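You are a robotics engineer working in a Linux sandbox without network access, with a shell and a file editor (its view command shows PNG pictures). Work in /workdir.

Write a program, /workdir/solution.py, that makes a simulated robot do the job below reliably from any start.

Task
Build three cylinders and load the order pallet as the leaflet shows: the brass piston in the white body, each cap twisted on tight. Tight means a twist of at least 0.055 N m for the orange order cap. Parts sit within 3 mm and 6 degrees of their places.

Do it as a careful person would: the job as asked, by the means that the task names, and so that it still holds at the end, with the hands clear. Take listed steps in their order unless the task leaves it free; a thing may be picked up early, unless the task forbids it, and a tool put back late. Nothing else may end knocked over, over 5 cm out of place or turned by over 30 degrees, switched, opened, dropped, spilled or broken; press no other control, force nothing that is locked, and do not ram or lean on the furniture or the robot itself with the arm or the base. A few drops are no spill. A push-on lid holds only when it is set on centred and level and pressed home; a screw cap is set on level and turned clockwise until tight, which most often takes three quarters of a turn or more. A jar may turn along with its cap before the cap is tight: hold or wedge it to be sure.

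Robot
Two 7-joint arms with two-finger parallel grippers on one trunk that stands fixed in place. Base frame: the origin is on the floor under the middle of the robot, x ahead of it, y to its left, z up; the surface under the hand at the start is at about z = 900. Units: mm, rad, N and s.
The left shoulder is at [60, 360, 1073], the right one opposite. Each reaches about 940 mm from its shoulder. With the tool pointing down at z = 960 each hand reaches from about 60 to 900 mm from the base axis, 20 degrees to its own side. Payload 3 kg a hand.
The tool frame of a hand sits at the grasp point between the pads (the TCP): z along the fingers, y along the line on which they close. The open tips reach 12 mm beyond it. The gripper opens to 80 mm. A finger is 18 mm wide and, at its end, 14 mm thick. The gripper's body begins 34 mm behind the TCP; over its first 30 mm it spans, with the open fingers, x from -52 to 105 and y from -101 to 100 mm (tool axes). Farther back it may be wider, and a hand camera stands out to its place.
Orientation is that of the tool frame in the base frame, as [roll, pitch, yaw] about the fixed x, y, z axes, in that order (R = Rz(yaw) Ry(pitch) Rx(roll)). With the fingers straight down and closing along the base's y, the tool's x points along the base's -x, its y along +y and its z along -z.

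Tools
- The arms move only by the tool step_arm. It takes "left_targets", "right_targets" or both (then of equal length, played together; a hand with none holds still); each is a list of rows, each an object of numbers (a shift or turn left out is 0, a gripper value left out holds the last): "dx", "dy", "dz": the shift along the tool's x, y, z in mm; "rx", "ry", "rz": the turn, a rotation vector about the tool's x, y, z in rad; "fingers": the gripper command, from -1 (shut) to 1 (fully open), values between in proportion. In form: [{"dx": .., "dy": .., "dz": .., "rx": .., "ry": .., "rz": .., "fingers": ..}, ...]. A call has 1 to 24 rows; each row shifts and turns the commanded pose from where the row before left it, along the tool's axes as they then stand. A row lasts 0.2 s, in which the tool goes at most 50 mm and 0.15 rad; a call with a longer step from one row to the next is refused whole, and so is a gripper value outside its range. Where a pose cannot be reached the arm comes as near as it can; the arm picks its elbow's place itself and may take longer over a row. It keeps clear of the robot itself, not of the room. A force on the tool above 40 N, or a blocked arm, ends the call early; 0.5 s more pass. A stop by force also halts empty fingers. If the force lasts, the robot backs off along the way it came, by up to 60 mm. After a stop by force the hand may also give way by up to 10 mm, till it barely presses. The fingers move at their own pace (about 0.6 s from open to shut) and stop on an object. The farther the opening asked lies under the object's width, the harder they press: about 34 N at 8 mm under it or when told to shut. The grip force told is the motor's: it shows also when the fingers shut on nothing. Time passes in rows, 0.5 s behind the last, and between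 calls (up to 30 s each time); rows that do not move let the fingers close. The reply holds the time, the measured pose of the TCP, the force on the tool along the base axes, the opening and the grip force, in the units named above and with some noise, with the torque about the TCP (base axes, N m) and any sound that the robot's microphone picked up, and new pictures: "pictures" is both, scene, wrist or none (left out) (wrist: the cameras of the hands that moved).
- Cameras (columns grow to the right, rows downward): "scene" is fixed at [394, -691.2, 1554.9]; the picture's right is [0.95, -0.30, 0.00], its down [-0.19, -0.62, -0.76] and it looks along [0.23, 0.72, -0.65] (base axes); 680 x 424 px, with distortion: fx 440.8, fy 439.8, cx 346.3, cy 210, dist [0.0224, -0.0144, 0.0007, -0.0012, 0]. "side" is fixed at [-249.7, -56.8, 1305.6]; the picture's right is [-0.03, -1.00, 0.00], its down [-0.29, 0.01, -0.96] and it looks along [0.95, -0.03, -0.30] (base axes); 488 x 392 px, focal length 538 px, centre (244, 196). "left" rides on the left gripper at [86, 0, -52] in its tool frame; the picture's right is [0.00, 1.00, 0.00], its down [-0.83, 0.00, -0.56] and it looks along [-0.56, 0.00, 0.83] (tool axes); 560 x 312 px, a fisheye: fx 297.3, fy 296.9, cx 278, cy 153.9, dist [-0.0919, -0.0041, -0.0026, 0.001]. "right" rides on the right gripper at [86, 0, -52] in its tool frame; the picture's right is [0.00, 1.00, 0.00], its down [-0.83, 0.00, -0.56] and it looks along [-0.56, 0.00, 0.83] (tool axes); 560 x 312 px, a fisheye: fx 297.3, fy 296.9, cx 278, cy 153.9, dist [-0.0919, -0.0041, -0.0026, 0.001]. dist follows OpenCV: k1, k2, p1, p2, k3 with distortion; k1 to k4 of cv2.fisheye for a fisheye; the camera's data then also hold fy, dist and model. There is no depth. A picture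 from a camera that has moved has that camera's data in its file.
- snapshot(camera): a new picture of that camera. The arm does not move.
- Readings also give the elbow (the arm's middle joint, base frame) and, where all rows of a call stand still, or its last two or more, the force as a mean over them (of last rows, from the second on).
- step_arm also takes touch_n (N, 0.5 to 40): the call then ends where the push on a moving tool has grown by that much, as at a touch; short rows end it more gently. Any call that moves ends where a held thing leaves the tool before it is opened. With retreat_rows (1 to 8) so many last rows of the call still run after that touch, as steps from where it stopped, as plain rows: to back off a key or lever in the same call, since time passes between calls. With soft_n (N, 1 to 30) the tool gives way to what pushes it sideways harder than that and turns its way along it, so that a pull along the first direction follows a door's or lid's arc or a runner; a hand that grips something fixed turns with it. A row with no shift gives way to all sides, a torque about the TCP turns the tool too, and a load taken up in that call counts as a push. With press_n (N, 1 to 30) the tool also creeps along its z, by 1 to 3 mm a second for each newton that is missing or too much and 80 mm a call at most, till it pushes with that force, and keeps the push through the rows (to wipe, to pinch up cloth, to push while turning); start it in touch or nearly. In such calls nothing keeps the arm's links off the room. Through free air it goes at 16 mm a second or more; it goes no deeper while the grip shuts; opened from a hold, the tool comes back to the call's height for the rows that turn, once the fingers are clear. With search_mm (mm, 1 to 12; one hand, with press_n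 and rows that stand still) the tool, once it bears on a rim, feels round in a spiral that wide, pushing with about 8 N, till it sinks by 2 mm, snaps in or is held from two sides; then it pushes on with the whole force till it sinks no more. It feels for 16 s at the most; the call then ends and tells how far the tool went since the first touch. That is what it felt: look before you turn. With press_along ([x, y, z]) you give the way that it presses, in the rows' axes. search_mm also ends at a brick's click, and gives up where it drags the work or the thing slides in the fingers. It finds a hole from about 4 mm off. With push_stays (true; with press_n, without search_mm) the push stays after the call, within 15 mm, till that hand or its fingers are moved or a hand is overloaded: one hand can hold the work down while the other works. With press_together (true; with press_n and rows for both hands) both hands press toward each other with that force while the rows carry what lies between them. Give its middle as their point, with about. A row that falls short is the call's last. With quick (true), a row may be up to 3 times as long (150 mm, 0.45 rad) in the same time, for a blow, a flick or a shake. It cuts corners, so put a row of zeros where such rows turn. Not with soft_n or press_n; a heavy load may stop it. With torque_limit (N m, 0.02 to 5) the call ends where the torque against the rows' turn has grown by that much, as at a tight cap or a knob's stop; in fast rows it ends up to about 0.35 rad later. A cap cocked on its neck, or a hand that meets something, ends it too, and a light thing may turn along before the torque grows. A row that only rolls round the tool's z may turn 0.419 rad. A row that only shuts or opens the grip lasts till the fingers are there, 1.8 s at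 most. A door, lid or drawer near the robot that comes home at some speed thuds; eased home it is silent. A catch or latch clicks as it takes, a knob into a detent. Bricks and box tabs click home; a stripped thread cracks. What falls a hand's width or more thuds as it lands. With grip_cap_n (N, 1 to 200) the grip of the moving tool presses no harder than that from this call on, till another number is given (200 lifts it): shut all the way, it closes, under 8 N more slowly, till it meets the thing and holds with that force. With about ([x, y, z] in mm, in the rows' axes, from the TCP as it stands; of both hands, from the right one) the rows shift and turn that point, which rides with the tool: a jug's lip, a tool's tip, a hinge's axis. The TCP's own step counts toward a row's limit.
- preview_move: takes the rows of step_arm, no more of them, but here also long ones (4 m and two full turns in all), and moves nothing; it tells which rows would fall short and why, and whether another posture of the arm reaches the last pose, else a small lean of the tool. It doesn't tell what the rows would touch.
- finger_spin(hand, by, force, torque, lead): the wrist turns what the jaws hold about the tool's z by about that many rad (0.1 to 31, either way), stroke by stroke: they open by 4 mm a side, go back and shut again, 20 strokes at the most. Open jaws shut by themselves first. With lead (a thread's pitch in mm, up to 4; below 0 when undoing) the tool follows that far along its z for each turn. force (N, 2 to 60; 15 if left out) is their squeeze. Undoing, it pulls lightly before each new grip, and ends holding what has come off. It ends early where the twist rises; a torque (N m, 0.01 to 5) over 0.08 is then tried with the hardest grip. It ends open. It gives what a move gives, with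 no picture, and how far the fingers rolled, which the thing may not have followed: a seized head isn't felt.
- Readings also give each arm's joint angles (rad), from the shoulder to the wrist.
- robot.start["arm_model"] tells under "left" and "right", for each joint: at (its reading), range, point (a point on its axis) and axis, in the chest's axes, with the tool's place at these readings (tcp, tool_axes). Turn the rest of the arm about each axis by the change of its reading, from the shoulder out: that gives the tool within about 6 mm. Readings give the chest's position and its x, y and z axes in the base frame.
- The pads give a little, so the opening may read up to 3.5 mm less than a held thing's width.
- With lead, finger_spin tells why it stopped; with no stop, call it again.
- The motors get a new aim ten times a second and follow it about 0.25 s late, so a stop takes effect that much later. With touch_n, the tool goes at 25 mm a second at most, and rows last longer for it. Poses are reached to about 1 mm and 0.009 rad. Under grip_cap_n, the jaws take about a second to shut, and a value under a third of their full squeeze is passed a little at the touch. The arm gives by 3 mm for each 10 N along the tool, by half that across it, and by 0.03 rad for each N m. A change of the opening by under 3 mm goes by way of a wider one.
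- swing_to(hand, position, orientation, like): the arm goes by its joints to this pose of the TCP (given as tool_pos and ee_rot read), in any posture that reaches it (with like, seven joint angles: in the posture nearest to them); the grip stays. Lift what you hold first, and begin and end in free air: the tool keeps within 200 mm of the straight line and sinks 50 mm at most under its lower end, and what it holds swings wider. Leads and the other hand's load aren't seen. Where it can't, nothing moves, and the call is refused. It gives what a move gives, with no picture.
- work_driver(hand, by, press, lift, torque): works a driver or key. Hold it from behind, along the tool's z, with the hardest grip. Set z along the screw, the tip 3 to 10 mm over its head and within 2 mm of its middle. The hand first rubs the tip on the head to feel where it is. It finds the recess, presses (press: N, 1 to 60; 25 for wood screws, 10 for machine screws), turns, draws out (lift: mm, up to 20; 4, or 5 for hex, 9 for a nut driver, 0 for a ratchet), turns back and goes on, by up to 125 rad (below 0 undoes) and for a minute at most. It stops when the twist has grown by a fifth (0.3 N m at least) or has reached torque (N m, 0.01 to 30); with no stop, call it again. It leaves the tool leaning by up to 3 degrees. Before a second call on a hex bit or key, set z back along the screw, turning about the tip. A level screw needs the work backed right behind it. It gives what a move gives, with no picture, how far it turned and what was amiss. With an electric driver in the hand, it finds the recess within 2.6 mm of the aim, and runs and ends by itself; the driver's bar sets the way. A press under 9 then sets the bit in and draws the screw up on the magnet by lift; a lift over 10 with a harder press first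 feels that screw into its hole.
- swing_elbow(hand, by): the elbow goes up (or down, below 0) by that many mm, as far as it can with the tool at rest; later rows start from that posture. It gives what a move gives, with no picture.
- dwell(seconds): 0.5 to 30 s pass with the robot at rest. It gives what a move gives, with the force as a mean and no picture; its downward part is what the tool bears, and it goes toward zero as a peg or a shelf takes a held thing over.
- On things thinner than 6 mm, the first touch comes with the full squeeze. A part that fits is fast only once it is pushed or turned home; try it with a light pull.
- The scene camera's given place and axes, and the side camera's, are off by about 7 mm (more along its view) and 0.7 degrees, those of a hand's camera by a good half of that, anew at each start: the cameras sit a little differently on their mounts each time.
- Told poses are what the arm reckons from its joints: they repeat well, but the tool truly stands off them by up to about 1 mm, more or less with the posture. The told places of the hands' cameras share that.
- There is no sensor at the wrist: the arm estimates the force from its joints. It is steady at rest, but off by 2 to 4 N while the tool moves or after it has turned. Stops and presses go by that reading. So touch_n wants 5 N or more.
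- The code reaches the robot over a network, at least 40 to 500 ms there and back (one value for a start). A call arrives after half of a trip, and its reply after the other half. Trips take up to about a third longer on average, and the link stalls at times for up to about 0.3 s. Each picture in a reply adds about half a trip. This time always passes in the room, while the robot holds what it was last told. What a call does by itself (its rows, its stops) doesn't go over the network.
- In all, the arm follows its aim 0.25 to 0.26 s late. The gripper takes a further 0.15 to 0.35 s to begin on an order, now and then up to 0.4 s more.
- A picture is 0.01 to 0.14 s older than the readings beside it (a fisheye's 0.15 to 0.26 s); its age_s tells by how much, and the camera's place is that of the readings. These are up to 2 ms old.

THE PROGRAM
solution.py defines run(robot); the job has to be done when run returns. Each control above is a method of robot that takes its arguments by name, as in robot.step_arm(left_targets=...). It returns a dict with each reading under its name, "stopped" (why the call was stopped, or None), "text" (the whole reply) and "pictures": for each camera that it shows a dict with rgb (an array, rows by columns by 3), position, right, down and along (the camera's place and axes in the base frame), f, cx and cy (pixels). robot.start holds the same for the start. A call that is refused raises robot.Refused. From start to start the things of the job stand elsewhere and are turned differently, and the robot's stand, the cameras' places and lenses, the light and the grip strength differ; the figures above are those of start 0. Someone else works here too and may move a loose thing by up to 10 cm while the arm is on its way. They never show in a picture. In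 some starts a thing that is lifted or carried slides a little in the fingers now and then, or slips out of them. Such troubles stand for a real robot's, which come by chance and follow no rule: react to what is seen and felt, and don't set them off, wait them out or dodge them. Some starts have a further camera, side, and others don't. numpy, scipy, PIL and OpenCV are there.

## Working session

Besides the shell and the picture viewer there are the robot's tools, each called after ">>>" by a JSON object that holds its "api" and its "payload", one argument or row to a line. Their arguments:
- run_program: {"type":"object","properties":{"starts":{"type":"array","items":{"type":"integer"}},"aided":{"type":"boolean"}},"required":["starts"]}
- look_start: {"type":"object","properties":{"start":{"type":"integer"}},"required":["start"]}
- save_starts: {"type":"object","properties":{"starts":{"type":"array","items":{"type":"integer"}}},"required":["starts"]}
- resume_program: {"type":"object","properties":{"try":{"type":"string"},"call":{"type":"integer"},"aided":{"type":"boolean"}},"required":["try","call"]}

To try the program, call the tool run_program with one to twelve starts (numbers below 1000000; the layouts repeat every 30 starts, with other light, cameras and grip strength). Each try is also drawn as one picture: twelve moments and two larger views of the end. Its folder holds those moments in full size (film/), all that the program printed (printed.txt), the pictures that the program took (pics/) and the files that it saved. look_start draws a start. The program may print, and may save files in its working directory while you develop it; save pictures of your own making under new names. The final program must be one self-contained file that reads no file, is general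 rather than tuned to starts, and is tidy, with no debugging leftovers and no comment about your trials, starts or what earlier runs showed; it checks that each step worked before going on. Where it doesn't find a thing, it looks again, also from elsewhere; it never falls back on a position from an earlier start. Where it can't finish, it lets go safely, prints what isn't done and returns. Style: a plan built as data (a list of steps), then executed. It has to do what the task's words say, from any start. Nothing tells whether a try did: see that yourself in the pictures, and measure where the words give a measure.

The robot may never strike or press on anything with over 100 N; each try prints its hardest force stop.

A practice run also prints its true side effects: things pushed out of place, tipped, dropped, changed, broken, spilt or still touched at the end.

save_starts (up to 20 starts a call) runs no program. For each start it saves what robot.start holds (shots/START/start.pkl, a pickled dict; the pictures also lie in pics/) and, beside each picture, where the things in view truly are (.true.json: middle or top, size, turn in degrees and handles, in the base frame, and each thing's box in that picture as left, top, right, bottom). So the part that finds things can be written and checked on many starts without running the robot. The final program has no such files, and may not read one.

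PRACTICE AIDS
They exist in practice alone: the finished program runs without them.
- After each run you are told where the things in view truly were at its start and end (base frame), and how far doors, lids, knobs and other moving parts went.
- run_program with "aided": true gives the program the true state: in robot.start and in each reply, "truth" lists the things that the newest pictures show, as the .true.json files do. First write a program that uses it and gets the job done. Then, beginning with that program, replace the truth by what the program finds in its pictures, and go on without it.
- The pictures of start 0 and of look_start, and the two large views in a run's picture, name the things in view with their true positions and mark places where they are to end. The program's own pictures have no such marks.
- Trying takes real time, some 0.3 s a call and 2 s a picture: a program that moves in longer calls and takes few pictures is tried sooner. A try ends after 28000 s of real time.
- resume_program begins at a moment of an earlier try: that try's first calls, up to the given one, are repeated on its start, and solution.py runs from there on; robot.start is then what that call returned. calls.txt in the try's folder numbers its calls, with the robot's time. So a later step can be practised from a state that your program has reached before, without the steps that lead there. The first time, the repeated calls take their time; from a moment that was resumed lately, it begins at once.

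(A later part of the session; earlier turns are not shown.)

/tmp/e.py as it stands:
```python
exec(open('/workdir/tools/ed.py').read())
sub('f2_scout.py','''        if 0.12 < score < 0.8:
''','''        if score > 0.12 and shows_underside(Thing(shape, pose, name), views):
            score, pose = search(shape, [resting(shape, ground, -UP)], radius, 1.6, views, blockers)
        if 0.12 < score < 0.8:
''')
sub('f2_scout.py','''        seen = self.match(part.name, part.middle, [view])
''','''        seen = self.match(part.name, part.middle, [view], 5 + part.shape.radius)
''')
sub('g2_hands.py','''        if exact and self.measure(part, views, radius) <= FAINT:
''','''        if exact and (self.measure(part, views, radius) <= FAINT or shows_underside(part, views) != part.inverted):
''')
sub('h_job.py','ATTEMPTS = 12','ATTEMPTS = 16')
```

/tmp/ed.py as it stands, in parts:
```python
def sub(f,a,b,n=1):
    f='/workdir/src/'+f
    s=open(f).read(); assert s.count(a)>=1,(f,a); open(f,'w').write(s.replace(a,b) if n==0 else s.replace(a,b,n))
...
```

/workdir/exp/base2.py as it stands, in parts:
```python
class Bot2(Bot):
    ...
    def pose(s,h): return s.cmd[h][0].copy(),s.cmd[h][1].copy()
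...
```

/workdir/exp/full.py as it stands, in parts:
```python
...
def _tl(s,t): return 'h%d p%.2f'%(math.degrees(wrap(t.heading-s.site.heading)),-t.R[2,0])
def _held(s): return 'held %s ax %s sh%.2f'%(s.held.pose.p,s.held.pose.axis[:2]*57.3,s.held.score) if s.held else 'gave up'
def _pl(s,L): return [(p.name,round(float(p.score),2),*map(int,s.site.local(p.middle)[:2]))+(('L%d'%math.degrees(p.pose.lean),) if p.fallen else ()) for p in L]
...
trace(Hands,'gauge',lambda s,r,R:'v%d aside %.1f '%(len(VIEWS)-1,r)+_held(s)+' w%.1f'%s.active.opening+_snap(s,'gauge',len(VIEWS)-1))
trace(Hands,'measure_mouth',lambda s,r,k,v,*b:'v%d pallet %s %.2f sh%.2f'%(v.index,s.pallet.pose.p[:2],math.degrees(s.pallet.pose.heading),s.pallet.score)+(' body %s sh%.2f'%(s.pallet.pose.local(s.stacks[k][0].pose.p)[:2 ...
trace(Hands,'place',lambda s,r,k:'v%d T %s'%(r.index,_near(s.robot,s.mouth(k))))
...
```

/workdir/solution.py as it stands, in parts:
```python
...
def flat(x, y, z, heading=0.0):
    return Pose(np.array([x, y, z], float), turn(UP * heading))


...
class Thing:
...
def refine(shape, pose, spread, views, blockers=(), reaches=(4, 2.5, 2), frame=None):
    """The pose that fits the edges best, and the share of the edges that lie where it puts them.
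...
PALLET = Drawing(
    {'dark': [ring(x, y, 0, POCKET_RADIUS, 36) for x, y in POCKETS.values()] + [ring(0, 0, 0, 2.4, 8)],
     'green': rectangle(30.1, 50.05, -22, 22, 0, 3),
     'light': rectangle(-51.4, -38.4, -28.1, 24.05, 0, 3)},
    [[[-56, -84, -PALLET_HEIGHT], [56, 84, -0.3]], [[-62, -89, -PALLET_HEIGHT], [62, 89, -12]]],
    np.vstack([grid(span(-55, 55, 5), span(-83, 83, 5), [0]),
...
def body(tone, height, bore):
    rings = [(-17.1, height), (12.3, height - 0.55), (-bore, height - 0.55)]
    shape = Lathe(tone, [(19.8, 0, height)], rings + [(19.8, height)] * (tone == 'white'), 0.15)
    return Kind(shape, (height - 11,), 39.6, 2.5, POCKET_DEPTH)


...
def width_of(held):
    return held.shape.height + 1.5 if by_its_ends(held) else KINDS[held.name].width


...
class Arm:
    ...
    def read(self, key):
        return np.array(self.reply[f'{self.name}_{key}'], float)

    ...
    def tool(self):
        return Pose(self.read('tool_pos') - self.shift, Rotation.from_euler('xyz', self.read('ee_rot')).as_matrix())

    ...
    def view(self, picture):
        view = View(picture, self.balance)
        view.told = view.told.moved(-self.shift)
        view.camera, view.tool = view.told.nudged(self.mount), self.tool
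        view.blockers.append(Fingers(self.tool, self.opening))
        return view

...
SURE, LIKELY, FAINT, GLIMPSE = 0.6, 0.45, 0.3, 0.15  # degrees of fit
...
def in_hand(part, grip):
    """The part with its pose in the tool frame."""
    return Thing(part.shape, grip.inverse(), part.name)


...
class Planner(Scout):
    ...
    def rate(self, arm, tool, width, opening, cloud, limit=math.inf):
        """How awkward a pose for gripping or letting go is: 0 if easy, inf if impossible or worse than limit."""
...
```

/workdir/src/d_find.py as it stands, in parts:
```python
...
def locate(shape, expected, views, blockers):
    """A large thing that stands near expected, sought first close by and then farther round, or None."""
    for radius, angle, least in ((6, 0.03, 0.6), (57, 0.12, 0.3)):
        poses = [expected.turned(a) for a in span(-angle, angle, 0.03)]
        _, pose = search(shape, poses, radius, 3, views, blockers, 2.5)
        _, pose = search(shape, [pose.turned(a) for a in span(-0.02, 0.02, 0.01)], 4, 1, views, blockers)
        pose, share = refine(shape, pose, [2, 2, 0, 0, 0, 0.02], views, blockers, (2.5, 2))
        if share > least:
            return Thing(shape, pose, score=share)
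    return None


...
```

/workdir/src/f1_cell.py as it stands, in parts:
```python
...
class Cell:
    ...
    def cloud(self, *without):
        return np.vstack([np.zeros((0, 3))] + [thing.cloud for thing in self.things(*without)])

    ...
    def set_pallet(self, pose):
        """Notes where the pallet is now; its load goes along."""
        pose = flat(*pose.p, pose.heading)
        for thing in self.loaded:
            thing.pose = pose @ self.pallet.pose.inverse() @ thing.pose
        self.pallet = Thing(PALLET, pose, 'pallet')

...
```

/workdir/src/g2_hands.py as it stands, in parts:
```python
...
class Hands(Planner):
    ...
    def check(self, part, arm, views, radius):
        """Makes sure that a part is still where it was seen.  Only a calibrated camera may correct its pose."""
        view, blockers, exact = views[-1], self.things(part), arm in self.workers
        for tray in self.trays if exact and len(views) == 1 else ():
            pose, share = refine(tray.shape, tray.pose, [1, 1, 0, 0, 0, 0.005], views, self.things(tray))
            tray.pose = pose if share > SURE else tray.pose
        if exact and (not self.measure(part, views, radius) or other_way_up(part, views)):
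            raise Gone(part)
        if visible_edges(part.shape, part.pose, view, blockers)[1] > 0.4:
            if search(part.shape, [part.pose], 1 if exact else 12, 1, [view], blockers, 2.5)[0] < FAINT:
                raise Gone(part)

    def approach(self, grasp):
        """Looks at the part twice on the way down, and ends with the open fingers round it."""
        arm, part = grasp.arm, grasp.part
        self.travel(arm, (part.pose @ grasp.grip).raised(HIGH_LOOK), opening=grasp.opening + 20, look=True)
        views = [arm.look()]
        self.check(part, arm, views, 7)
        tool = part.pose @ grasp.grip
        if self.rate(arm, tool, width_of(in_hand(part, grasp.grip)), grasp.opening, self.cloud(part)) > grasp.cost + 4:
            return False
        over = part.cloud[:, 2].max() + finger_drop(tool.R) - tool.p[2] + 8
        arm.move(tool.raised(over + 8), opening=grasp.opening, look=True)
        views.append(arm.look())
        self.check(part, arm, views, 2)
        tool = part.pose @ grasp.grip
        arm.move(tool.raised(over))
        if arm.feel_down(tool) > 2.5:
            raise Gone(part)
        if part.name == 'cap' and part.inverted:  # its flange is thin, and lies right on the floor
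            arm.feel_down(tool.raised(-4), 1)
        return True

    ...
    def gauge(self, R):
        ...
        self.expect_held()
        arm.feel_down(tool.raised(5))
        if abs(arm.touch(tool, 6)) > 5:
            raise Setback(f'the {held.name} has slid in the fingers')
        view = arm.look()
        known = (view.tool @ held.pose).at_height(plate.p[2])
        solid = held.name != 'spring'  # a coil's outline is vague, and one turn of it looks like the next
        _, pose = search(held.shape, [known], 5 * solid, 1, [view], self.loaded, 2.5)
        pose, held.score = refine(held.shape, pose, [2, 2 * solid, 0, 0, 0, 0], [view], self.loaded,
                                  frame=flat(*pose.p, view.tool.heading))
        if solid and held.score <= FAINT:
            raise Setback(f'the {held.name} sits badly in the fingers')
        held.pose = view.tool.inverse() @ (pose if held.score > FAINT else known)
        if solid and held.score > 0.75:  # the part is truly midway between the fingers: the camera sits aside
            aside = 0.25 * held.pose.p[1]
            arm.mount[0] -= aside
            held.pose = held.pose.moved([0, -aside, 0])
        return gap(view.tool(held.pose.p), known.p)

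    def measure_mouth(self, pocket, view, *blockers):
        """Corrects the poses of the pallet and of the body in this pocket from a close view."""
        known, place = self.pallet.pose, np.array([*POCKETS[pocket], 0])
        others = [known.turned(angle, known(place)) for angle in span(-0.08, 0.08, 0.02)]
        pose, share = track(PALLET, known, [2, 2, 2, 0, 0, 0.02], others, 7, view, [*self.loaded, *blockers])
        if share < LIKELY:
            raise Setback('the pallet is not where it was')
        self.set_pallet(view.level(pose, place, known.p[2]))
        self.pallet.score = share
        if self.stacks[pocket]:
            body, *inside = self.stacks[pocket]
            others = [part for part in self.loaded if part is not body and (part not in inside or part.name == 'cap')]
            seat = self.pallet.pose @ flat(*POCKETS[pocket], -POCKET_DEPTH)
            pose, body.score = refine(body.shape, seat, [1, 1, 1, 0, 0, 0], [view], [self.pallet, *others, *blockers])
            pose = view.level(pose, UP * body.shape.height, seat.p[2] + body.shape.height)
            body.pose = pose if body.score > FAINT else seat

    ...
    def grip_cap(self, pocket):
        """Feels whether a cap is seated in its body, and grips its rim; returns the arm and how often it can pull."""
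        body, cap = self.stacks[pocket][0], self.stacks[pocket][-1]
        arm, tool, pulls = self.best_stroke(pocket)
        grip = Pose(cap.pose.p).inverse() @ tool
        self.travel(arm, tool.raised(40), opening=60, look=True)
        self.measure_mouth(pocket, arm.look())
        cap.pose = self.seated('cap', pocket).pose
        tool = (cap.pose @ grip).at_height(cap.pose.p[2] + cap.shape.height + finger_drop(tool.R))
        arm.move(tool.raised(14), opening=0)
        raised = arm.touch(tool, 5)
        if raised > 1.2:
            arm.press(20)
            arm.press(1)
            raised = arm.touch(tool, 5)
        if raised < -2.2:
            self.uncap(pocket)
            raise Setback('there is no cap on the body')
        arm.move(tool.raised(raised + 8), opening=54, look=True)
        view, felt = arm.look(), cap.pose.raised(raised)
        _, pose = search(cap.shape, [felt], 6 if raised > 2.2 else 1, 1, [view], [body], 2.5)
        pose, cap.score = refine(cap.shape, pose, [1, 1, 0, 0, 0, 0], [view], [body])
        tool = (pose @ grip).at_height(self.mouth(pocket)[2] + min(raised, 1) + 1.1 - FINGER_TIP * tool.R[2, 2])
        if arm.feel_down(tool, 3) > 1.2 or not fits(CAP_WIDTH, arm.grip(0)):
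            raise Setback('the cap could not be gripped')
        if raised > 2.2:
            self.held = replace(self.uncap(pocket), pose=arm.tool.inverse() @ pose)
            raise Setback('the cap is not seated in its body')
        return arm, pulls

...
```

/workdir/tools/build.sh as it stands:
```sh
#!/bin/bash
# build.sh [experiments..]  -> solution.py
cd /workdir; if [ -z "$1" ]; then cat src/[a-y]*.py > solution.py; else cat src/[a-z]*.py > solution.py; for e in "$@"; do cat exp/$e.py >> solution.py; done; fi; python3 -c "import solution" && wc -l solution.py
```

```bash
cd /workdir; python3 - <<'E'
exec(open('tools/ed.py').read())
sub('d_find.py',"return Thing(shape, pose, score=share)","return Thing(shape, pose)")
sub('g2_hands.py',"""        pose, held.score = refine(held.shape, pose, [2, 2 * solid, 0, 0, 0, 0], [view], self.loaded,
                                  frame=flat(*pose.p, view.tool.heading))
        if solid and held.score <= FAINT:""","""        pose, share = refine(held.shape, pose, [2, 2 * solid, 0, 0, 0, 0], [view], self.loaded,
                             frame=flat(*pose.p, view.tool.heading))
        if solid and share <= FAINT:""")
sub('g2_hands.py',"pose if held.score > FAINT else known","pose if share > FAINT else known")
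sub('g2_hands.py',"if solid and held.score > 0.75:","if solid and share > 0.75:")
sub('g2_hands.py',"        self.pallet.score = share\n","")
sub('g2_hands.py',"pose, body.score = refine(","pose, share = refine(")
sub('g2_hands.py',"pose if body.score > FAINT else seat","pose if share > FAINT else seat")
sub('g2_hands.py',"pose, cap.score = refine(","pose, _ = refine(")
sub('g2_hands.py',"""        tool = part.pose @ grasp.grip
        if self.rate(arm, tool, width_of(in_hand(part, grasp.grip)), grasp.opening, self.cloud(part)) > grasp.cost + 4:""",
"""        tool, width = part.pose @ grasp.grip, width_of(in_hand(part, grasp.grip))
        if self.rate(arm, tool, width, grasp.opening, self.cloud(part)) > grasp.cost + 4:""")
sub('f1_cell.py',"Thing(PALLET, pose, 'pallet')","Thing(PALLET, pose)")
E
sed -i "s/ ax %s sh%.2f'%(s.held.pose.p,s.held.pose.axis\[:2\]\*57.3,s.held.score)/ ax %s'%(s.held.pose.p,s.held.pose.axis[:2]*57.3)/; s/'v%d pallet %s %.2f sh%.2f'%(v.index,s.pallet.pose.p\[:2\],math.degrees(s.pallet.pose.heading),s.pallet.score)/'v%d pallet %s %.2f'%(v.index,s.pallet.pose.p[:2],math.degrees(s.pallet.pose.heading))/; s/' body %s sh%.2f'%(s.pallet.pose.local(s.stacks\[k\]\[0\].pose.p)\[:2\]-POCKETS\[k\],s.stacks\[k\]\[0\].score)/' body %s'%(s.pallet.pose.local(s.stacks[k][0].pose.p)[:2]-POCKETS[k])/" exp/full.py
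tools/build.sh; awk 'length>120{print FILENAME": "FNR": "length}' src/[a-y]*.py; python3 - <<'E'
import ast,re,collections
src=open('/workdir/solution.py').read(); tree=ast.parse(src)
names=collections.Counter(re.findall(r'[A-Za-z_]\w*',src))
defs=set()
for n in ast.walk(tree):
    if isinstance(n,(ast.FunctionDef,ast.ClassDef)): defs.add(n.name)
    if isinstance(n,ast.Name) and isinstance(n.ctx,ast.Store): defs.add(n.id)
    if isinstance(n,ast.Attribute) and isinstance(n.ctx,ast.Store): defs.add(n.attr)
    if isinstance(n,(ast.Import,ast.ImportFrom)):
        for a in n.names: defs.add(a.asname or a.name)
print('once:',[d for d in defs if names[d]<2])
# unused locals / args
for f in ast.walk(tree):
    if isinstance(f,ast.FunctionDef):
        st={n.id for n in ast.walk(f) if isinstance(n,ast.Name) and isinstance(n.ctx,ast.Store)}|{a.arg for a in f.args.args}
        ld={n.id for n in ast.walk(f) if isinstance(n,ast.Name) and isinstance(n.ctx,ast.Load)}
        u=st-ld-{'_','self','step'}
        if u: print(f.name,u)
# undefined globals
import builtins,solution
for f in ast.walk(tree):
    if isinstance(f,ast.Name) and isinstance(f.ctx,ast.Load) and f.id not in defs and not hasattr(builtins,f.id) and not hasattr(solution,f.id):
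        if not any(isinstance(a,ast.arg) and a.arg==f.id for a in ast.walk(tree)): print('undefined',f.id,f.lineno)
E
grep -n "^# ---" -B3 solution.py | grep -v "^--" | awk -F'[-:]' '{print}' | head -50 | cut -c1-80; cat tools/sum.py
```

```text
2125 solution.py
once: ['__str__', 'run', '__call__', '__matmul__']
undefined refusal 852
undefined refusal 1035
17-from scipy.optimize import least_squares
18-from scipy.spatial.transform import Rotation
19-
20:# ---------------------------------------------------------------- geometry
150-    nearest = np.clip(-(way[:, :2] @ eye[:2]) / (way[:, :2] ** 2).sum(1), en
151-    return (enter < leave) & (np.linalg.norm(eye[:2] + nearest[:, None] * wa
152-
153:# ---------------------------------------------------------------- pictures
255-    return values.reshape(shape + image.shape[2:])
256-
257-
258:# ---------------------------------------------------------------- shapes
373-        return self.pose(UP * self.shape.height / 2)
374-
375-
376:# ---------------------------------------------------------------- fitting s
483-        fits.append(refine(shape, pose, spread, [view], blockers, (4, 3, 2),
484-    return fits[-1] if fits[-1][1] > fits[0][1] + 0.08 else fits[0]
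485-
486:# ---------------------------------------------------------------- the thing
583-    """Whether the shut fingers stand as they do on a part of this width; th
584-    return width - 3.5 < opening < width + 0.7
585-
586:# ---------------------------------------------------------------- what an a
683-            least = min(least, np.linalg.norm(tall[:, None] - self.bones(too
684-        return least
685-
686:# ---------------------------------------------------------------- finding t
779-    rim = view.at(view.rgb, body.pose(UP * body.shape.height) + 11 * out)
780-    return ramp(0.19 - view.at(view.rgb, coil + 5.8 * out).mean() / np.media
781-
782:# ---------------------------------------------------------------- driving a
932-        self.reply = {**self.reply, 'looked': True}
933-        return self.view(pictures[self.name])
934-
935:# ---------------------------------------------------------------- the work 
1199-            raise Setback('no camera could be calibrated')
1200-
1201-
1202:# ---------------------------------------------------------------- looking 
1411-        if parts:
1412-            self.loose.append(max(parts, key=lambda part: part.score))
1413-
1414:# ---------------------------------------------------------------- choosing
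1668-        return best[1:]
1669-
1670-
1671:# ---------------------------------------------------------------- handling
1952-        self.let_go()
1953-
import sys,glob,re
for run in sorted(glob.glob('/workdir/runs/%s_*'%sys.argv[1]),key=lambda r:int(r.split('start')[1])):
    L=[l for l in open(run+'/printed.txt').read().split('\n') if l]
    cur=None; n=0; out=[]
    for l in L:
        m=re.search(r'pick> (\w)\w+ (.*) at.* p(-?[\d.]+)',l)
        if m: cur=m.group(2).split()[-1][:3]+('(%.1f)'%float(m.group(3)) if abs(float(m.group(3)))>.05 else ''); n=0; s=''
        if ' gauge: ' in l: n+=1
        if 'SEARCH' in l: s='S'
        if ' place: ' in l or 'place raised' in l: out.append('.' if n==1 and 'raised' not in l else '%s%d%s%s'%(cur,n,s,'!'*('raised' in l)))
        if 'put_down:' in l: out.append('PD')
    print(run.split('/')[-1],' '.join(out),'|',[l for l in L if l.startswith('END')])
    for l in L:
        if l.startswith(('setback','BUG','not done')) or 'passed its limit' in l and 'stopped:' in l: print('     ',l[:150])
```

```bash
cd /workdir; python3 - <<'E'
import glob
for f in sorted(glob.glob('src/[b-y]*.py')):
    s=open(f).read().strip('\n'); open(f,'w').write('\n\n'+s+'\n')
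E
cp -r src /tmp/src_032; tools/build.sh full
```

```text
2248 solution.py
```

>>> {"api": "run_program", "payload": {
  "starts": [90,91,92,93,97,98,100,102,105,106,109,113],
  "aided": true
}}

```text
start 90: the program ran to its end; ended at 819 s after 328 calls; force stops 0; side effects: none; picture: runs/032_start90/film.png
truly, at the start (base frame, mm): green order body middle [764.0, 73.0, 916.0], turned 47.0 degrees; red order piston middle [512.0, -4.0, 910.0], turned -92.0 degrees; black order spring middle [433.0, -243.0, 911.0], turned -142.0 degrees; white order body middle [865.0, 160.0, 911.0], turned 42.0 degrees; brass order piston middle [557.0, -362.0, 910.0], turned 174.0 degrees; black order spring middle [472.0, -273.0, 911.0], turned 51.0 degrees; blue order body middle [810.0, 203.0, 912.0], turned -99.0 degrees; red order piston middle [523.0, -280.0, 910.0], turned 92.0 degrees; black order spring middle [549.0, -175.0, 911.0], turned -14.0 degrees; data carrier middle [738.0, 132.0, 913.0], turned -135.0 degrees; orange order cap middle [647.0, -137.0, 904.0], turned -141.0 degrees; orange order cap middle [447.0, -150.0, 908.0], turned 45.0 degrees; orange order cap middle [400.0, -197.0, 908.0], turned 45.0 degrees; order leaflet middle [794.0, -192.0, 1033.0], turned -135.0 degrees; order pallet middle [618.0, -30.0, 920.0], turned 135.0 degrees; order parts tray middle [479.0, -183.0, 904.0], turned -135.0 degrees
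truly, at the end (base frame, mm): green order body middle [684.0, -14.0, 947.0], turned -19.0 degrees; red order piston middle [555.0, -48.0, 948.0], turned -149.0 degrees; black order spring middle [601.0, -94.0, 949.0], turned 60.0 degrees; white order body middle [602.0, -95.0, 946.0], turned 18.0 degrees; brass order piston middle [601.0, -95.0, 948.0], turned -105.0 degrees; black order spring middle [682.0, -15.0, 949.0], turned -13.0 degrees; blue order body middle [555.0, -48.0, 947.0], turned -165.0 degrees; red order piston middle [683.0, -14.0, 948.0], turned 28.0 degrees; black order spring middle [554.0, -48.0, 949.0], turned 130.0 degrees; data carrier middle [637.0, 34.0, 944.0], turned -135.0 degrees; orange order cap middle [602.0, -95.0, 957.0], turned 131.0 degrees; orange order cap middle [555.0, -48.0, 960.0], turned -58.0 degrees; orange order cap middle [684.0, -14.0, 960.0], turned -57.0 degrees; order parts tray middle [479.0, -183.0, 904.0], turned -135.0 degrees

start 91: the program ran to its end; ended at 971 s after 398 calls; force stops 0; side effects: none; picture: runs/032_start91/film.png
truly, at the start (base frame, mm): green order body middle [734.0, 73.0, 916.0], turned 168.0 degrees; red order piston middle [485.0, -266.0, 914.0], turned -153.0 degrees; black order spring middle [448.0, -305.0, 907.0], turned -19.0 degrees; white order body middle [850.0, 116.0, 911.0], turned -12.0 degrees; brass order piston middle [631.0, 32.0, 910.0], turned 46.0 degrees; black order spring middle [591.0, -349.0, 907.0], turned -67.0 degrees; blue order body middle [784.0, 18.0, 916.0], turned 9.0 degrees; red order piston middle [541.0, -128.0, 914.0], turned -118.0 degrees; black order spring middle [399.0, -203.0, 907.0], turned -127.0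 degrees; data carrier middle [832.0, 197.0, 909.0], turned 18.0 degrees; orange order cap middle [491.0, -168.0, 908.0], turned 20.0 degrees; orange order cap middle [660.0, -383.0, 904.0], turned -26.0 degrees; orange order cap middle [439.0, -243.0, 908.0], turned -38.0 degrees; order parts tray middle [515.0, -218.0, 904.0], turned -135.0 degrees; order pallet middle [653.0, -65.0, 920.0], turned 135.0 degrees; order leaflet middle [842.0, -206.0, 1033.0], turned -135.0 degrees
truly, at the end (base frame, mm): green order body middle [721.0, -49.0, 947.0], turned 101.0 degrees; red order piston middle [592.0, -76.0, 948.0], turned 147.0 degrees; black order spring middle [722.0, -49.0, 949.0], turned -83.0 degrees; white order body middle [635.0, -125.0, 946.0], turned 0.0 degrees; brass order piston middle [634.0, -125.0, 948.0], turned -16.0 degrees; black order spring middle [592.0, -77.0, 949.0], turned 16.0 degrees; blue order body middle [591.0, -76.0, 947.0], turned 76.0 degrees; red order piston middle [721.0, -48.0, 948.0], turned 115.0 degrees; black order spring middle [634.0, -125.0, 949.0], turned 171.0 degrees; data carrier middle [677.0, 0.0, 944.0], turned 153.0 degrees; orange order cap middle [591.0, -76.0, 960.0], turned -81.0 degrees; orange order cap middle [721.0, -49.0, 960.0], turned 159.0 degrees; orange order cap middle [635.0, -125.0, 957.0], turned 100.0 degrees; order parts tray middle [515.0, -218.0, 904.0], turned -135.0 degrees

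start 92: the program ran to its end; ended at 756 s after 331 calls; force stops 0; side effects: none; picture: runs/032_start92/film.png
truly, at the start (base frame, mm): green order body middle [476.0, 767.0, 912.0], turned 123.0 degrees; red order piston middle [477.0, 232.0, 910.0], turned 152.0 degrees; black order spring middle [263.0, 384.0, 907.0], turned 97.0 degrees; white order body middle [326.0, 760.0, 911.0], turned -103.0 degrees; brass order piston middle [435.0, 187.0, 914.0], turned -102.0 degrees; black order spring middle [473.0, 301.0, 907.0], turned 166.0 degrees; blue order body middle [401.0, 640.0, 916.0], turned 164.0 degrees; red order piston middle [265.0, 466.0, 910.0], turned 158.0 degrees; black order spring middle [262.0, 317.0, 907.0], turned 153.0 degrees; data carrier middle [328.0, 665.0, 913.0], turned -90.0 degrees; orange order cap middle [322.0, 326.0, 908.0], turned 90.0 degrees; orange order cap middle [347.0, 263.0, 908.0], turned 4.0 degrees; orange order cap middle [537.0, 215.0, 904.0], turned 125.0 degrees; order pallet middle [358.0, 466.0, 920.0], turned -180.0 degrees; order leaflet middle [591.0, 500.0, 1033.0], turned -90.0 degrees; hex key set middle [475.0, 520.0, 914.0], turned -90.0 degrees
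truly, at the end (base frame, mm): green order body middle [390.0, 523.0, 947.0], turned 72.0 degrees; red order piston middle [325.0, 408.0, 948.0], turned 84.0 degrees; black order spring middle [325.0, 408.0, 949.0], turned 60.0 degrees; white order body middle [392.0, 409.0, 946.0], turned -166.0 degrees; brass order piston middle [392.0, 410.0, 948.0], turned -171.0 degrees; black order spring middle [392.0, 410.0, 949.0], turned 102.0 degrees; blue order body middle [325.0, 408.0, 947.0], turned 98.0 degrees; red order piston middle [390.0, 523.0, 948.0], turned 103.0 degrees; black order spring middle [390.0, 524.0, 949.0], turned 69.0 degrees; data carrier middle [325.0, 523.0, 944.0], turned -90.0 degrees; orange order cap middle [390.0, 523.0, 960.0], turned 29.0 degrees; orange order cap middle [325.0, 408.0, 960.0], turned -85.0 degrees; orange order cap middle [392.0, 409.0, 957.0], turned 86.0 degrees; order pallet middle [358.0, 466.0, 920.0], turned -180.0 degrees; order leaflet middle [591.0, 500.0, 1033.0], turned -90.0 degrees; hex key set middle [475.0, 520.0, 914.0], turned -90.0 degrees

start 93: the program ran to its end; ended at 693 s after 312 calls; force stops 0; side effects: none; picture: runs/032_start93/film.png
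truly, at the start (base frame, mm): green order body middle [378.0, 501.0, 916.0], turned -90.0 degrees; red order piston middle [530.0, 86.0, 910.0], turned 173.0 degrees; black order spring middle [518.0, 233.0, 907.0], turned 158.0 degrees; white order body middle [478.0, 659.0, 911.0], turned 168.0 degrees; brass order piston middle [317.0, 391.0, 910.0], turned 69.0 degrees; black order spring middle [437.0, 215.0, 911.0], turned 97.0 degrees; blue order body middle [458.0, 501.0, 916.0], turned -10.0 degrees; red order piston middle [315.0, 131.0, 910.0], turned -81.0 degrees; black order spring middle [314.0, 84.0, 907.0], turned 132.0 degrees; data carrier middle [399.0, 683.0, 909.0], turned -24.0 degrees; orange order cap middle [464.0, 102.0, 908.0], turned 125.0 degrees; orange order cap middle [369.0, 212.0, 908.0], turned 14.0 degrees; orange order cap middle [372.0, 94.0, 908.0], turned 90.0 degrees; order body tray middle [418.0, 534.0, 904.0], turned -90.0 degrees; order parts tray middle [418.0, 160.0, 904.0], turned -90.0 degrees; order pallet middle [408.0, 366.0, 920.0], turned -180.0 degrees
truly, at the end (base frame, mm): green order body middle [438.0, 423.0, 947.0], turned 160.0 degrees; red order piston middle [372.0, 308.0, 948.0], turned 110.0 degrees; black order spring middle [371.0, 308.0, 949.0], turned 92.0 degrees; white order body middle [438.0, 309.0, 946.0], turned 105.0 degrees; brass order piston middle [438.0, 309.0, 948.0], turned 14.0 degrees; black order spring middle [439.0, 309.0, 949.0], turned 78.0 degrees; blue order body middle [372.0, 308.0, 947.0], turned -122.0 degrees; red order piston middle [438.0, 423.0, 948.0], turned -142.0 degrees; black order spring middle [437.0, 424.0, 949.0], turned 66.0 degrees; data carrier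 middle [372.0, 423.0, 944.0], turned -25.0 degrees; orange order cap middle [372.0, 308.0, 960.0], turned 51.0 degrees; orange order cap middle [438.0, 309.0, 957.0], turned -87.0 degrees; orange order cap middle [438.0, 423.0, 960.0], turned -13.0 degrees; order pallet middle [405.0, 366.0, 920.0], turned -180.0 degrees; hex key set middle [525.0, 420.0, 914.0], turned -90.0 degrees; order leaflet middle [646.0, 424.0, 1033.0], turned -89.0 degrees

start 97: the program ran to its end; ended at 841 s after 352 calls; force stops 0; side effects: none; picture: runs/032_start97/film.png
truly, at the start (base frame, mm): green order body middle [728.0, 51.0, 916.0], turned -135.0 degrees; red order piston middle [596.0, -380.0, 910.0], turned 164.0 degrees; black order spring middle [654.0, 71.0, 907.0], turned -71.0 degrees; white order body middle [802.0, 172.0, 911.0], turned -103.0 degrees; brass order piston middle [663.0, -187.0, 910.0], turned -171.0 degrees; black order spring middle [445.0, -138.0, 907.0], turned 45.0 degrees; blue order body middle [706.0, 112.0, 912.0], turned 149.0 degrees; red order piston middle [373.0, -209.0, 910.0], turned 47.0 degrees; black order spring middle [593.0, 1.0, 907.0], turned -122.0 degrees; data carrier middle [936.0, 83.0, 909.0], turned 126.0 degrees; orange order cap middle [561.0, -161.0, 908.0], turned -12.0 degrees; orange order cap middle [482.0, -185.0, 908.0], turned 45.0 degrees; orange order cap middle [523.0, -249.0, 908.0], turned 80.0 degrees; order parts tray middle [515.0, -218.0, 904.0], turned -135.0 degrees; order pallet middle [653.0, -65.0, 920.0], turned 135.0 degrees; order leaflet middle [847.0, -209.0, 1033.0], turned -136.0 degrees
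truly, at the end (base frame, mm): green order body middle [719.0, -50.0, 947.0], turned -156.0 degrees; black order spring middle [590.0, -83.0, 949.0], turned -140.0 degrees; white order body middle [637.0, -131.0, 946.0], turned -139.0 degrees; brass order piston middle [636.0, -131.0, 948.0], turned 105.0 degrees; black order spring middle [718.0, -52.0, 949.0], turned -29.0 degrees; blue order body middle [591.0, -84.0, 947.0], turned 80.0 degrees; red order piston middle [590.0, -84.0, 948.0], turned -37.0 degrees; black order spring middle [636.0, -132.0, 949.0], turned 174.0 degrees; data carrier middle [672.0, -2.0, 944.0], turned 177.0 degrees; orange order cap middle [719.0, -50.0, 960.0], turned 154.0 degrees; orange order cap middle [637.0, -131.0, 957.0], turned -61.0 degrees; orange order cap middle [591.0, -84.0, 960.0], turned -25.0 degrees; order parts tray middle [515.0, -218.0, 904.0], turned -135.0 degrees

start 98: the program ran to its end; ended at 773 s after 283 calls; force stops 0; side effects: none; picture: runs/032_start98/film.png
truly, at the start (base frame, mm): green order body middle [378.0, 501.0, 916.0], turned -90.0 degrees; red order piston middle [315.0, 395.0, 910.0], turned -73.0 degrees; black order spring middle [358.0, 222.0, 911.0], turned 34.0 degrees; white order body middle [497.0, 642.0, 911.0], turned 105.0 degrees; brass order piston middle [539.0, 111.0, 910.0], turned 24.0 degrees; black order spring middle [658.0, 116.0, 907.0], turned 14.0 degrees; blue order body middle [458.0, 501.0, 916.0], turned -10.0 degrees; red order piston middle [512.0, 335.0, 910.0], turned -8.0 degrees; black order spring middle [331.0, 165.0, 907.0], turned 137.0 degrees; data carrier middle [410.0, 690.0, 909.0], turned 43.0 degrees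; orange order cap middle [444.0, 130.0, 908.0], turned 124.0 degrees; orange order cap middle [503.0, 276.0, 906.0], turned 176.0 degrees; orange order cap middle [369.0, 112.0, 908.0], turned 39.0 degrees; order pallet middle [408.0, 366.0, 920.0], turned -180.0 degrees; order body tray middle [418.0, 534.0, 904.0], turned -90.0 degrees; order parts tray middle [418.0, 160.0, 904.0], turned -90.0 degrees
truly, at the end (base frame, mm): green order body middle [441.0, 423.0, 947.0], turned -135.0 degrees; red order piston middle [440.0, 423.0, 948.0], turned -69.0 degrees; black order spring middle [440.0, 309.0, 949.0], turned 20.0 degrees; white order body middle [440.0, 308.0, 946.0], turned 90.0 degrees; brass order piston middle [440.0, 308.0, 948.0], turned 53.0 degrees; black order spring middle [375.0, 309.0, 949.0], turned -6.0 degrees; blue order body middle [375.0, 308.0, 947.0], turned -121.0 degrees; red order piston middle [374.0, 308.0, 948.0], turned -68.0 degrees; black order spring middle [440.0, 423.0, 949.0], turned 140.0 degrees; data carrier middle [374.0, 423.0, 944.0], turned 39.0 degrees; orange order cap middle [521.0, 237.0, 904.0], turned -84.0 degrees; orange order cap middle [503.0, 278.0, 906.0], turned 175.0 degrees; orange order cap middle [374.0, 308.0, 960.0], turned -64.0 degrees; order pallet middle [408.0, 365.0, 920.0], turned 180.0 degrees; hex key set middle [525.0, 420.0, 914.0], turned -90.0 degrees; order leaflet middle [641.0, 400.0, 1033.0], turned -90.0 degrees

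start 100: the program ran to its end; ended at 627 s after 297 calls; force stops 0; side effects: none; picture: runs/032_start100/film.png
truly, at the start (base frame, mm): green order body middle [445.0, 548.0, 916.0], turned 144.0 degrees; red order piston middle [502.0, 295.0, 910.0], turned -167.0 degrees; black order spring middle [515.0, 175.0, 907.0], turned -154.0 degrees; white order body middle [473.0, 645.0, 911.0], turned 52.0 degrees; brass order piston middle [366.0, 72.0, 914.0], turned 139.0 degrees; black order spring middle [530.0, 97.0, 907.0], turned -55.0 degrees; blue order body middle [377.0, 639.0, 912.0], turned 34.0 degrees; red order piston middle [471.0, 245.0, 914.0], turned -76.0 degrees; black order spring middle [312.0, 303.0, 907.0], turned 139.0 degrees; data carrier middle [378.0, 565.0, 913.0], turned -90.0 degrees; orange order cap middle [372.0, 226.0, 908.0], turned 90.0 degrees; orange order cap middle [324.0, 144.0, 907.0], turned 166.0 degrees; orange order cap middle [623.0, 121.0, 904.0], turned -126.0 degrees; order body tray middle [418.0, 534.0, 904.0], turned -90.0 degrees; order parts tray middle [418.0, 160.0, 904.0], turned -90.0 degrees; order pallet middle [408.0, 366.0, 920.0], turned -180.0 degrees
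truly, at the end (base frame, mm): green order body middle [443.0, 426.0, 947.0], turned 81.0 degrees; red order piston middle [376.0, 311.0, 948.0], turned 127.0 degrees; black order spring middle [444.0, 312.0, 949.0], turned 145.0 degrees; white order body middle [443.0, 311.0, 946.0], turned -38.0 degrees; brass order piston middle [443.0, 312.0, 948.0], turned 81.0 degrees; black order spring middle [377.0, 312.0, 949.0], turned -120.0 degrees; blue order body middle [376.0, 312.0, 947.0], turned -74.0 degrees; red order piston middle [444.0, 426.0, 948.0], turned -105.0 degrees; black order spring middle [443.0, 427.0, 949.0], turned -135.0 degrees; data carrier middle [377.0, 426.0, 944.0], turned -90.0 degrees; orange order cap middle [443.0, 426.0, 960.0], turned -54.0 degrees; orange order cap middle [376.0, 312.0, 960.0], turned 67.0 degrees; orange order cap middle [443.0, 311.0, 957.0], turned -44.0 degrees; order pallet middle [410.0, 368.0, 920.0], turned 180.0 degrees; hex key set middle [525.0, 420.0, 914.0], turned -90.0 degrees; order leaflet middle [641.0, 400.0, 1033.0], turned -90.0 degrees

start 102: the program ran to its end; ended at 801 s after 338 calls; force stops 1, the hardest at 40 N; side effects: none; picture: runs/032_start102/film.png
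truly, at the start (base frame, mm): green order body middle [724.0, 136.0, 916.0], turned -138.0 degrees; red order piston middle [467.0, -207.0, 914.0], turned 127.0 degrees; black order spring middle [551.0, -284.0, 907.0], turned 110.0 degrees; white order body middle [897.0, 127.0, 911.0], turned -1.0 degrees; brass order piston middle [679.0, -113.0, 910.0], turned -142.0 degrees; black order spring middle [440.0, -96.0, 907.0], turned 8.0 degrees; blue order body middle [760.0, 91.0, 916.0], turned 55.0 degrees; red order piston middle [483.0, -36.0, 910.0], turned -116.0 degrees; black order spring middle [603.0, -237.0, 907.0], turned -5.0 degrees; data carrier middle [859.0, 213.0, 909.0], turned -157.0 degrees; orange order cap middle [529.0, -68.0, 908.0], turned 45.0 degrees; orange order cap middle [592.0, -138.0, 908.0], turned 50.0 degrees; orange order cap middle [425.0, -166.0, 908.0], turned -25.0 degrees; order leaflet middle [842.0, -135.0, 1033.0], turned -135.0 degrees; order pallet middle [653.0, 6.0, 920.0], turned 135.0 degrees; hex key set middle [774.0, -39.0, 914.0], turned -135.0 degrees
truly, at the end (base frame, mm): green order body middle [719.0, 22.0, 947.0], turned 126.0 degrees; red order piston middle [719.0, 23.0, 948.0], turned 59.0 degrees; black order spring middle [593.0, -13.0, 949.0], turned 44.0 degrees; white order body middle [639.0, -59.0, 946.0], turned 174.0 degrees; brass order piston middle [639.0, -59.0, 948.0], turned 150.0 degrees; black order spring middle [719.0, 22.0, 949.0], turned -58.0 degrees; blue order body middle [592.0, -13.0, 947.0], turned 35.0 degrees; red order piston middle [592.0, -13.0, 948.0], turned 179.0 degrees; black order spring middle [639.0, -59.0, 949.0], turned -100.0 degrees; data carrier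 middle [672.0, 69.0, 944.0], turned -28.0 degrees; orange order cap middle [719.0, 22.0, 960.0], turned -87.0 degrees; orange order cap middle [639.0, -59.0, 957.0], turned -36.0 degrees; orange order cap middle [592.0, -13.0, 960.0], turned -127.0 degrees; order parts tray middle [515.0, -147.0, 904.0], turned -135.0 degrees

start 105: the program ran to its end; ended at 861 s after 361 calls; force stops 0; side effects: none; picture: runs/032_start105/film.png
truly, at the start (base frame, mm): green order body middle [751.0, 118.0, 912.0], turned -54.0 degrees; red order piston middle [568.0, -26.0, 910.0], turned -65.0 degrees; black order spring middle [470.0, -439.0, 907.0], turned -68.0 degrees; white order body middle [853.0, 13.0, 911.0], turned 129.0 degrees; brass order piston middle [528.0, -427.0, 910.0], turned 12.0 degrees; black order spring middle [431.0, -154.0, 907.0], turned -139.0 degrees; blue order body middle [738.0, -41.0, 916.0], turned 109.0 degrees; red order piston middle [316.0, -275.0, 910.0], turned 128.0 degrees; black order spring middle [433.0, -253.0, 911.0], turned 170.0 degrees; data carrier middle [702.0, 26.0, 913.0], turned -135.0 degrees; orange order cap middle [458.0, -209.0, 908.0], turned 45.0 degrees; orange order cap middle [377.0, -222.0, 906.0], turned -59.0 degrees; orange order cap middle [365.0, -303.0, 908.0], turned 45.0 degrees; order parts tray middle [444.0, -289.0, 904.0], turned -135.0 degrees; order pallet middle [583.0, -136.0, 920.0], turned 135.0 degrees; order leaflet middle [771.0, -276.0, 1033.0], turned -135.0 degrees
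truly, at the end (base frame, mm): green order body middle [652.0, -118.0, 947.0], turned -164.0 degrees; red order piston middle [653.0, -118.0, 948.0], turned -179.0 degrees; black order spring middle [568.0, -197.0, 949.0], turned -129.0 degrees; white order body middle [569.0, -197.0, 946.0], turned -59.0 degrees; brass order piston middle [569.0, -197.0, 948.0], turned -57.0 degrees; black order spring middle [524.0, -148.0, 949.0], turned 155.0 degrees; blue order body middle [523.0, -149.0, 947.0], turned 44.0 degrees; red order piston middle [523.0, -149.0, 948.0], turned 93.0 degrees; black order spring middle [653.0, -119.0, 949.0], turned -1.0 degrees; data carrier middle [606.0, -70.0, 944.0], turned -135.0 degrees; orange order cap middle [652.0, -118.0, 960.0], turned -129.0 degrees; orange order cap middle [523.0, -149.0, 960.0], turned -160.0 degrees; orange order cap middle [569.0, -197.0, 957.0], turned -60.0 degrees; order parts tray middle [444.0, -288.0, 904.0], turned -135.0 degrees; order pallet middle [587.0, -134.0, 920.0], turned 134.0 degrees

start 106: the program ran to its end; ended at 798 s after 323 calls; force stops 0; side effects: none; picture: runs/032_start106/film.png
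truly, at the start (base frame, mm): green order body middle [464.0, 673.0, 912.0], turned 94.0 degrees; red order piston middle [473.0, 94.0, 914.0], turned -102.0 degrees; black order spring middle [500.0, 305.0, 907.0], turned 39.0 degrees; white order body middle [426.0, 503.0, 915.0], turned 101.0 degrees; brass order piston middle [438.0, 241.0, 914.0], turned -21.0 degrees; black order spring middle [369.0, 174.0, 911.0], turned -75.0 degrees; blue order body middle [350.0, 635.0, 912.0], turned 2.0 degrees; red order piston middle [315.0, 273.0, 910.0], turned 21.0 degrees; black order spring middle [520.0, 240.0, 908.0], turned -91.0 degrees; data carrier middle [378.0, 565.0, 913.0], turned -90.0 degrees; orange order cap middle [372.0, 226.0, 908.0], turned 90.0 degrees; orange order cap middle [551.0, 130.0, 904.0], turned 173.0 degrees; orange order cap middle [372.0, 94.0, 908.0], turned 90.0 degrees; order pallet middle [408.0, 366.0, 920.0], turned -180.0 degrees; order body tray middle [418.0, 534.0, 904.0], turned -90.0 degrees; hex key set middle [525.0, 420.0, 914.0], turned -90.0 degrees
truly, at the end (base frame, mm): green order body middle [443.0, 424.0, 947.0], turned 28.0 degrees; red order piston middle [377.0, 308.0, 948.0], turned -172.0 degrees; black order spring middle [442.0, 309.0, 949.0], turned -43.0 degrees; white order body middle [443.0, 309.0, 946.0], turned -41.0 degrees; brass order piston middle [443.0, 310.0, 948.0], turned -37.0 degrees; black order spring middle [442.0, 425.0, 949.0], turned -152.0 degrees; blue order body middle [378.0, 309.0, 947.0], turned -20.0 degrees; red order piston middle [442.0, 425.0, 948.0], turned 136.0 degrees; black order spring middle [377.0, 309.0, 949.0], turned 129.0 degrees; data carrier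 middle [377.0, 424.0, 944.0], turned -90.0 degrees; orange order cap middle [443.0, 424.0, 960.0], turned -57.0 degrees; orange order cap middle [378.0, 309.0, 960.0], turned -124.0 degrees; orange order cap middle [443.0, 309.0, 957.0], turned -13.0 degrees; order pallet middle [410.0, 366.0, 920.0], turned -180.0 degrees; hex key set middle [525.0, 420.0, 914.0], turned -90.0 degrees; order leaflet middle [647.0, 392.0, 1033.0], turned -89.0 degrees

start 109: the program ran to its end; ended at 805 s after 349 calls; force stops 1, the hardest at 40 N; side effects: none; picture: runs/032_start109/film.png
truly, at the start (base frame, mm): green order body middle [622.0, 16.0, 916.0], turned -135.0 degrees; red order piston middle [300.0, -224.0, 910.0], turned 0.0 degrees; black order spring middle [397.0, -267.0, 911.0], turned -49.0 degrees; white order body middle [703.0, -24.0, 915.0], turned -100.0 degrees; brass order piston middle [451.0, -404.0, 910.0], turned 99.0 degrees; black order spring middle [462.0, -347.0, 907.0], turned 101.0 degrees; blue order body middle [822.0, 90.0, 912.0], turned -149.0 degrees; red order piston middle [494.0, -426.0, 910.0], turned -100.0 degrees; black order spring middle [602.0, -197.0, 907.0], turned -79.0 degrees; data carrier middle [728.0, 170.0, 909.0], turned 33.0 degrees; orange order cap middle [423.0, -174.0, 908.0], turned 45.0 degrees; orange order cap middle [376.0, -221.0, 908.0], turned 45.0 degrees; orange order cap middle [325.0, -277.0, 908.0], turned -117.0 degrees; order leaflet middle [749.0, -242.0, 1033.0], turned -136.0 degrees; order parts tray middle [409.0, -253.0, 904.0], turned -135.0 degrees; hex key set middle [668.0, -145.0, 914.0], turned -135.0 degrees
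truly, at the end (base frame, mm): green order body middle [614.0, -83.0, 947.0], turned 135.0 degrees; red order piston middle [484.0, -116.0, 948.0], turned -63.0 degrees; black order spring middle [484.0, -116.0, 949.0], turned -113.0 degrees; white order body middle [530.0, -163.0, 946.0], turned -173.0 degrees; brass order piston middle [531.0, -164.0, 948.0], turned 26.0 degrees; black order spring middle [532.0, -163.0, 949.0], turned 28.0 degrees; blue order body middle [484.0, -117.0, 947.0], turned -76.0 degrees; red order piston middle [613.0, -83.0, 948.0], turned 176.0 degrees; black order spring middle [614.0, -83.0, 949.0], turned 147.0 degrees; data carrier middle [567.0, -37.0, 944.0], turned 32.0 degrees; orange order cap middle [530.0, -163.0, 957.0], turned -93.0 degrees; orange order cap middle [484.0, -117.0, 960.0], turned -53.0 degrees; orange order cap middle [614.0, -83.0, 960.0], turned 72.0 degrees; order parts tray middle [409.0, -253.0, 904.0], turned -135.0 degrees; order leaflet middle [749.0, -242.0, 1033.0], turned -136.0 degrees

start 113: the program ran to its end; ended at 9833 s after 2481 calls; force stops 0; side effects: po piston0 on the floor; picture: runs/032_start113/film.png
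truly, at the start (base frame, mm): green order body middle [403.0, 561.0, 916.0], turned -94.0 degrees; red order piston middle [321.0, 133.0, 910.0], turned 38.0 degrees; black order spring middle [462.0, 258.0, 911.0], turned 36.0 degrees; white order body middle [408.0, 717.0, 911.0], turned -109.0 degrees; brass order piston middle [309.0, 177.0, 910.0], turned -115.0 degrees; black order spring middle [632.0, 202.0, 907.0], turned -79.0 degrees; blue order body middle [431.0, 622.0, 916.0], turned 49.0 degrees; red order piston middle [516.0, 374.0, 910.0], turned 64.0 degrees; black order spring middle [530.0, 124.0, 907.0], turned 117.0 degrees; data carrier middle [363.0, 623.0, 913.0], turned -92.0 degrees; orange order cap middle [322.0, 280.0, 906.0], turned -46.0 degrees; orange order cap middle [372.0, 210.0, 908.0], turned 90.0 degrees; orange order cap middle [473.0, 193.0, 908.0], turned -168.0 degrees; order pallet middle [408.0, 416.0, 920.0], turned -180.0 degrees; hex key set middle [525.0, 470.0, 914.0], turned -90.0 degrees; order body tray middle [402.0, 591.0, 904.0], turned -92.0 degrees
truly, at the end (base frame, mm): green order body middle [441.0, 473.0, 947.0], turned -124.0 degrees; red order piston middle [346.0, 41.0, 10.0], turned 31.0 degrees; black order spring middle [462.0, 258.0, 911.0], turned 36.0 degrees; white order body middle [441.0, 358.0, 946.0], turned -109.0 degrees; brass order piston middle [177.0, 42.0, 52.0], turned 40.0 degrees; black order spring middle [632.0, 202.0, 907.0], turned -79.0 degrees; blue order body middle [375.0, 358.0, 947.0], turned -29.0 degrees; red order piston middle [375.0, 359.0, 948.0], turned -6.0 degrees; data carrier middle [375.0, 473.0, 944.0], turned -150.0 degrees; orange order cap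 middle [322.0, 280.0, 906.0], turned -46.0 degrees; orange order cap middle [372.0, 210.0, 908.0], turned 90.0 degrees; orange order cap middle [375.0, 358.0, 960.0], turned 93.0 degrees; order pallet middle [408.0, 415.0, 920.0], turned -180.0 degrees; hex key set middle [525.0, 470.0, 914.0], turned -90.0 degrees; order leaflet middle [647.0, 450.0, 1033.0], turned -88.0 degrees; order body tray middle [402.0, 591.0, 904.0], turned -92.0 degrees
```

```bash
cd /workdir; python3 tools/sum.py 032
```

```text
032_start90 . . . . . . . . . . cap2 . . | ['END t 819.3 328']
032_start91 . PD bod2 . . . . . spr4S . . . . . | ['END t 970.6 398']
      setback, load the white body (white pocket): the white body is not where it was seen
032_start92 PD bod2 bod2 . . . . . . . . . PD . . | ['END t 756.3 331']
032_start93 . bod2 . . . . . . . . . . . | ['END t 692.5 312']
      setback, load the cap (white pocket): the cap is not where it was seen
032_start97 . bod2 . . . . . . . . . . PD . | ['END t 841.0 352']
      setback, load the cap (white pocket): the cap is not where it was seen
      setback, load the data carrier (carrier pocket): the data carrier is not where it was seen
032_start98 . . . . . . . . . cap0! . . | ['END t 773.4 283']
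      setback, load the cap (blue pocket): stopped in row 9 (left hand): the held thing left the tool; the commanded pose is now the measured one
      setback, load the cap (white pocket): no cap is in sight and in reach
      setback, load the cap (white pocket): no cap is in sight and in reach
      setback, load the cap (white pocket): no cap is in sight and in reach
      setback, load the cap (green pocket): no cap is in sight and in reach
      setback, load the cap (green pocket): no cap is in sight and in reach
      setback, load the cap (green pocket): no cap is in sight and in reach
      not done: load the cap (white pocket); tighten the cap (white pocket); load the cap (green pocket); tighten the cap (green pocket); inspect the cap (w
032_start100 . . . . . . . . . . . . . | ['END t 626.5 297']
032_start102 bod2 . . . . . . . . . . . . | ['END t 800.6 338']
         #212 stopped: stopped in row 3 (left hand): the force on the tool passed its limit at 40 N (the readings are from after the 
      setback, tighten the cap (blue pocket): stopped in row 3 (left hand): the force on the tool passed its limit at 40 N (the readings are from after the 
032_start105 . . . . . . . . . . . cap2 . | ['END t 861.0 361']
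      setback, load the brass piston (white pocket): the brass piston is not where it was seen
032_start106 PD bod2 . . . . . . . . cap2 . . . | ['END t 798.1 323']
032_start109 . . . . . . . . . . . . . | ['END t 804.5 349']
         #244 stopped: stopped in row 3 (right hand): the force on the tool passed its limit at 40 N (the readings are from after the
      setback, tighten the cap (white pocket): stopped in row 3 (right hand): the force on the tool passed its limit at 40 N (the readings are from after th
032_start113 . . . . pis0! spr2 . . | ['END t 9833.2 2481']
      setback, load the brass piston (white pocket): stopped in row 8 (left hand): the held thing left the tool; the commanded pose is now the measured one
      setback, load the brass piston (white pocket): the brass piston is not where it was seen
      setback, load the brass piston (white pocket): the brass piston is not where it was seen
      setback, load the brass piston (white pocket): no brass piston is in sight and in reach
      setback, load the brass piston (white pocket): the brass piston is not where it was seen
      setback, load the brass piston (white pocket): the brass piston is not where it was seen
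      setback, load the brass piston (white pocket): the brass piston is not where it was seen
      setback, load the brass piston (white pocket): the brass piston is not where it was seen
      setback, load the brass piston (white pocket): the brass piston is not where it was seen
      setback, load the brass piston (white pocket): the brass piston is not where it was seen
      setback, load the brass piston (white pocket): the brass piston is not where it was seen
      setback, load the brass piston (white pocket): the brass piston is not where it was seen
      setback, load the brass piston (white pocket): the brass piston is not where it was seen
      setback, load the brass piston (white pocket): the brass piston is not where it was seen
      setback, load the brass piston (white pocket): the brass piston is not where it was seen
      setback, load the brass piston (white pocket): the brass piston is not where it was seen
      setback, load the red piston (green pocket): no red piston is in sight and in reach
      setback, load the red piston (green pocket): no red piston is in sight and in reach
      setback, load the red piston (green pocket): no red piston is in sight and in reach
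      not done: load the brass piston (white pocket); load the red piston (green pocket); load the spring (white pocket); load the spring (green pocket); lo
```

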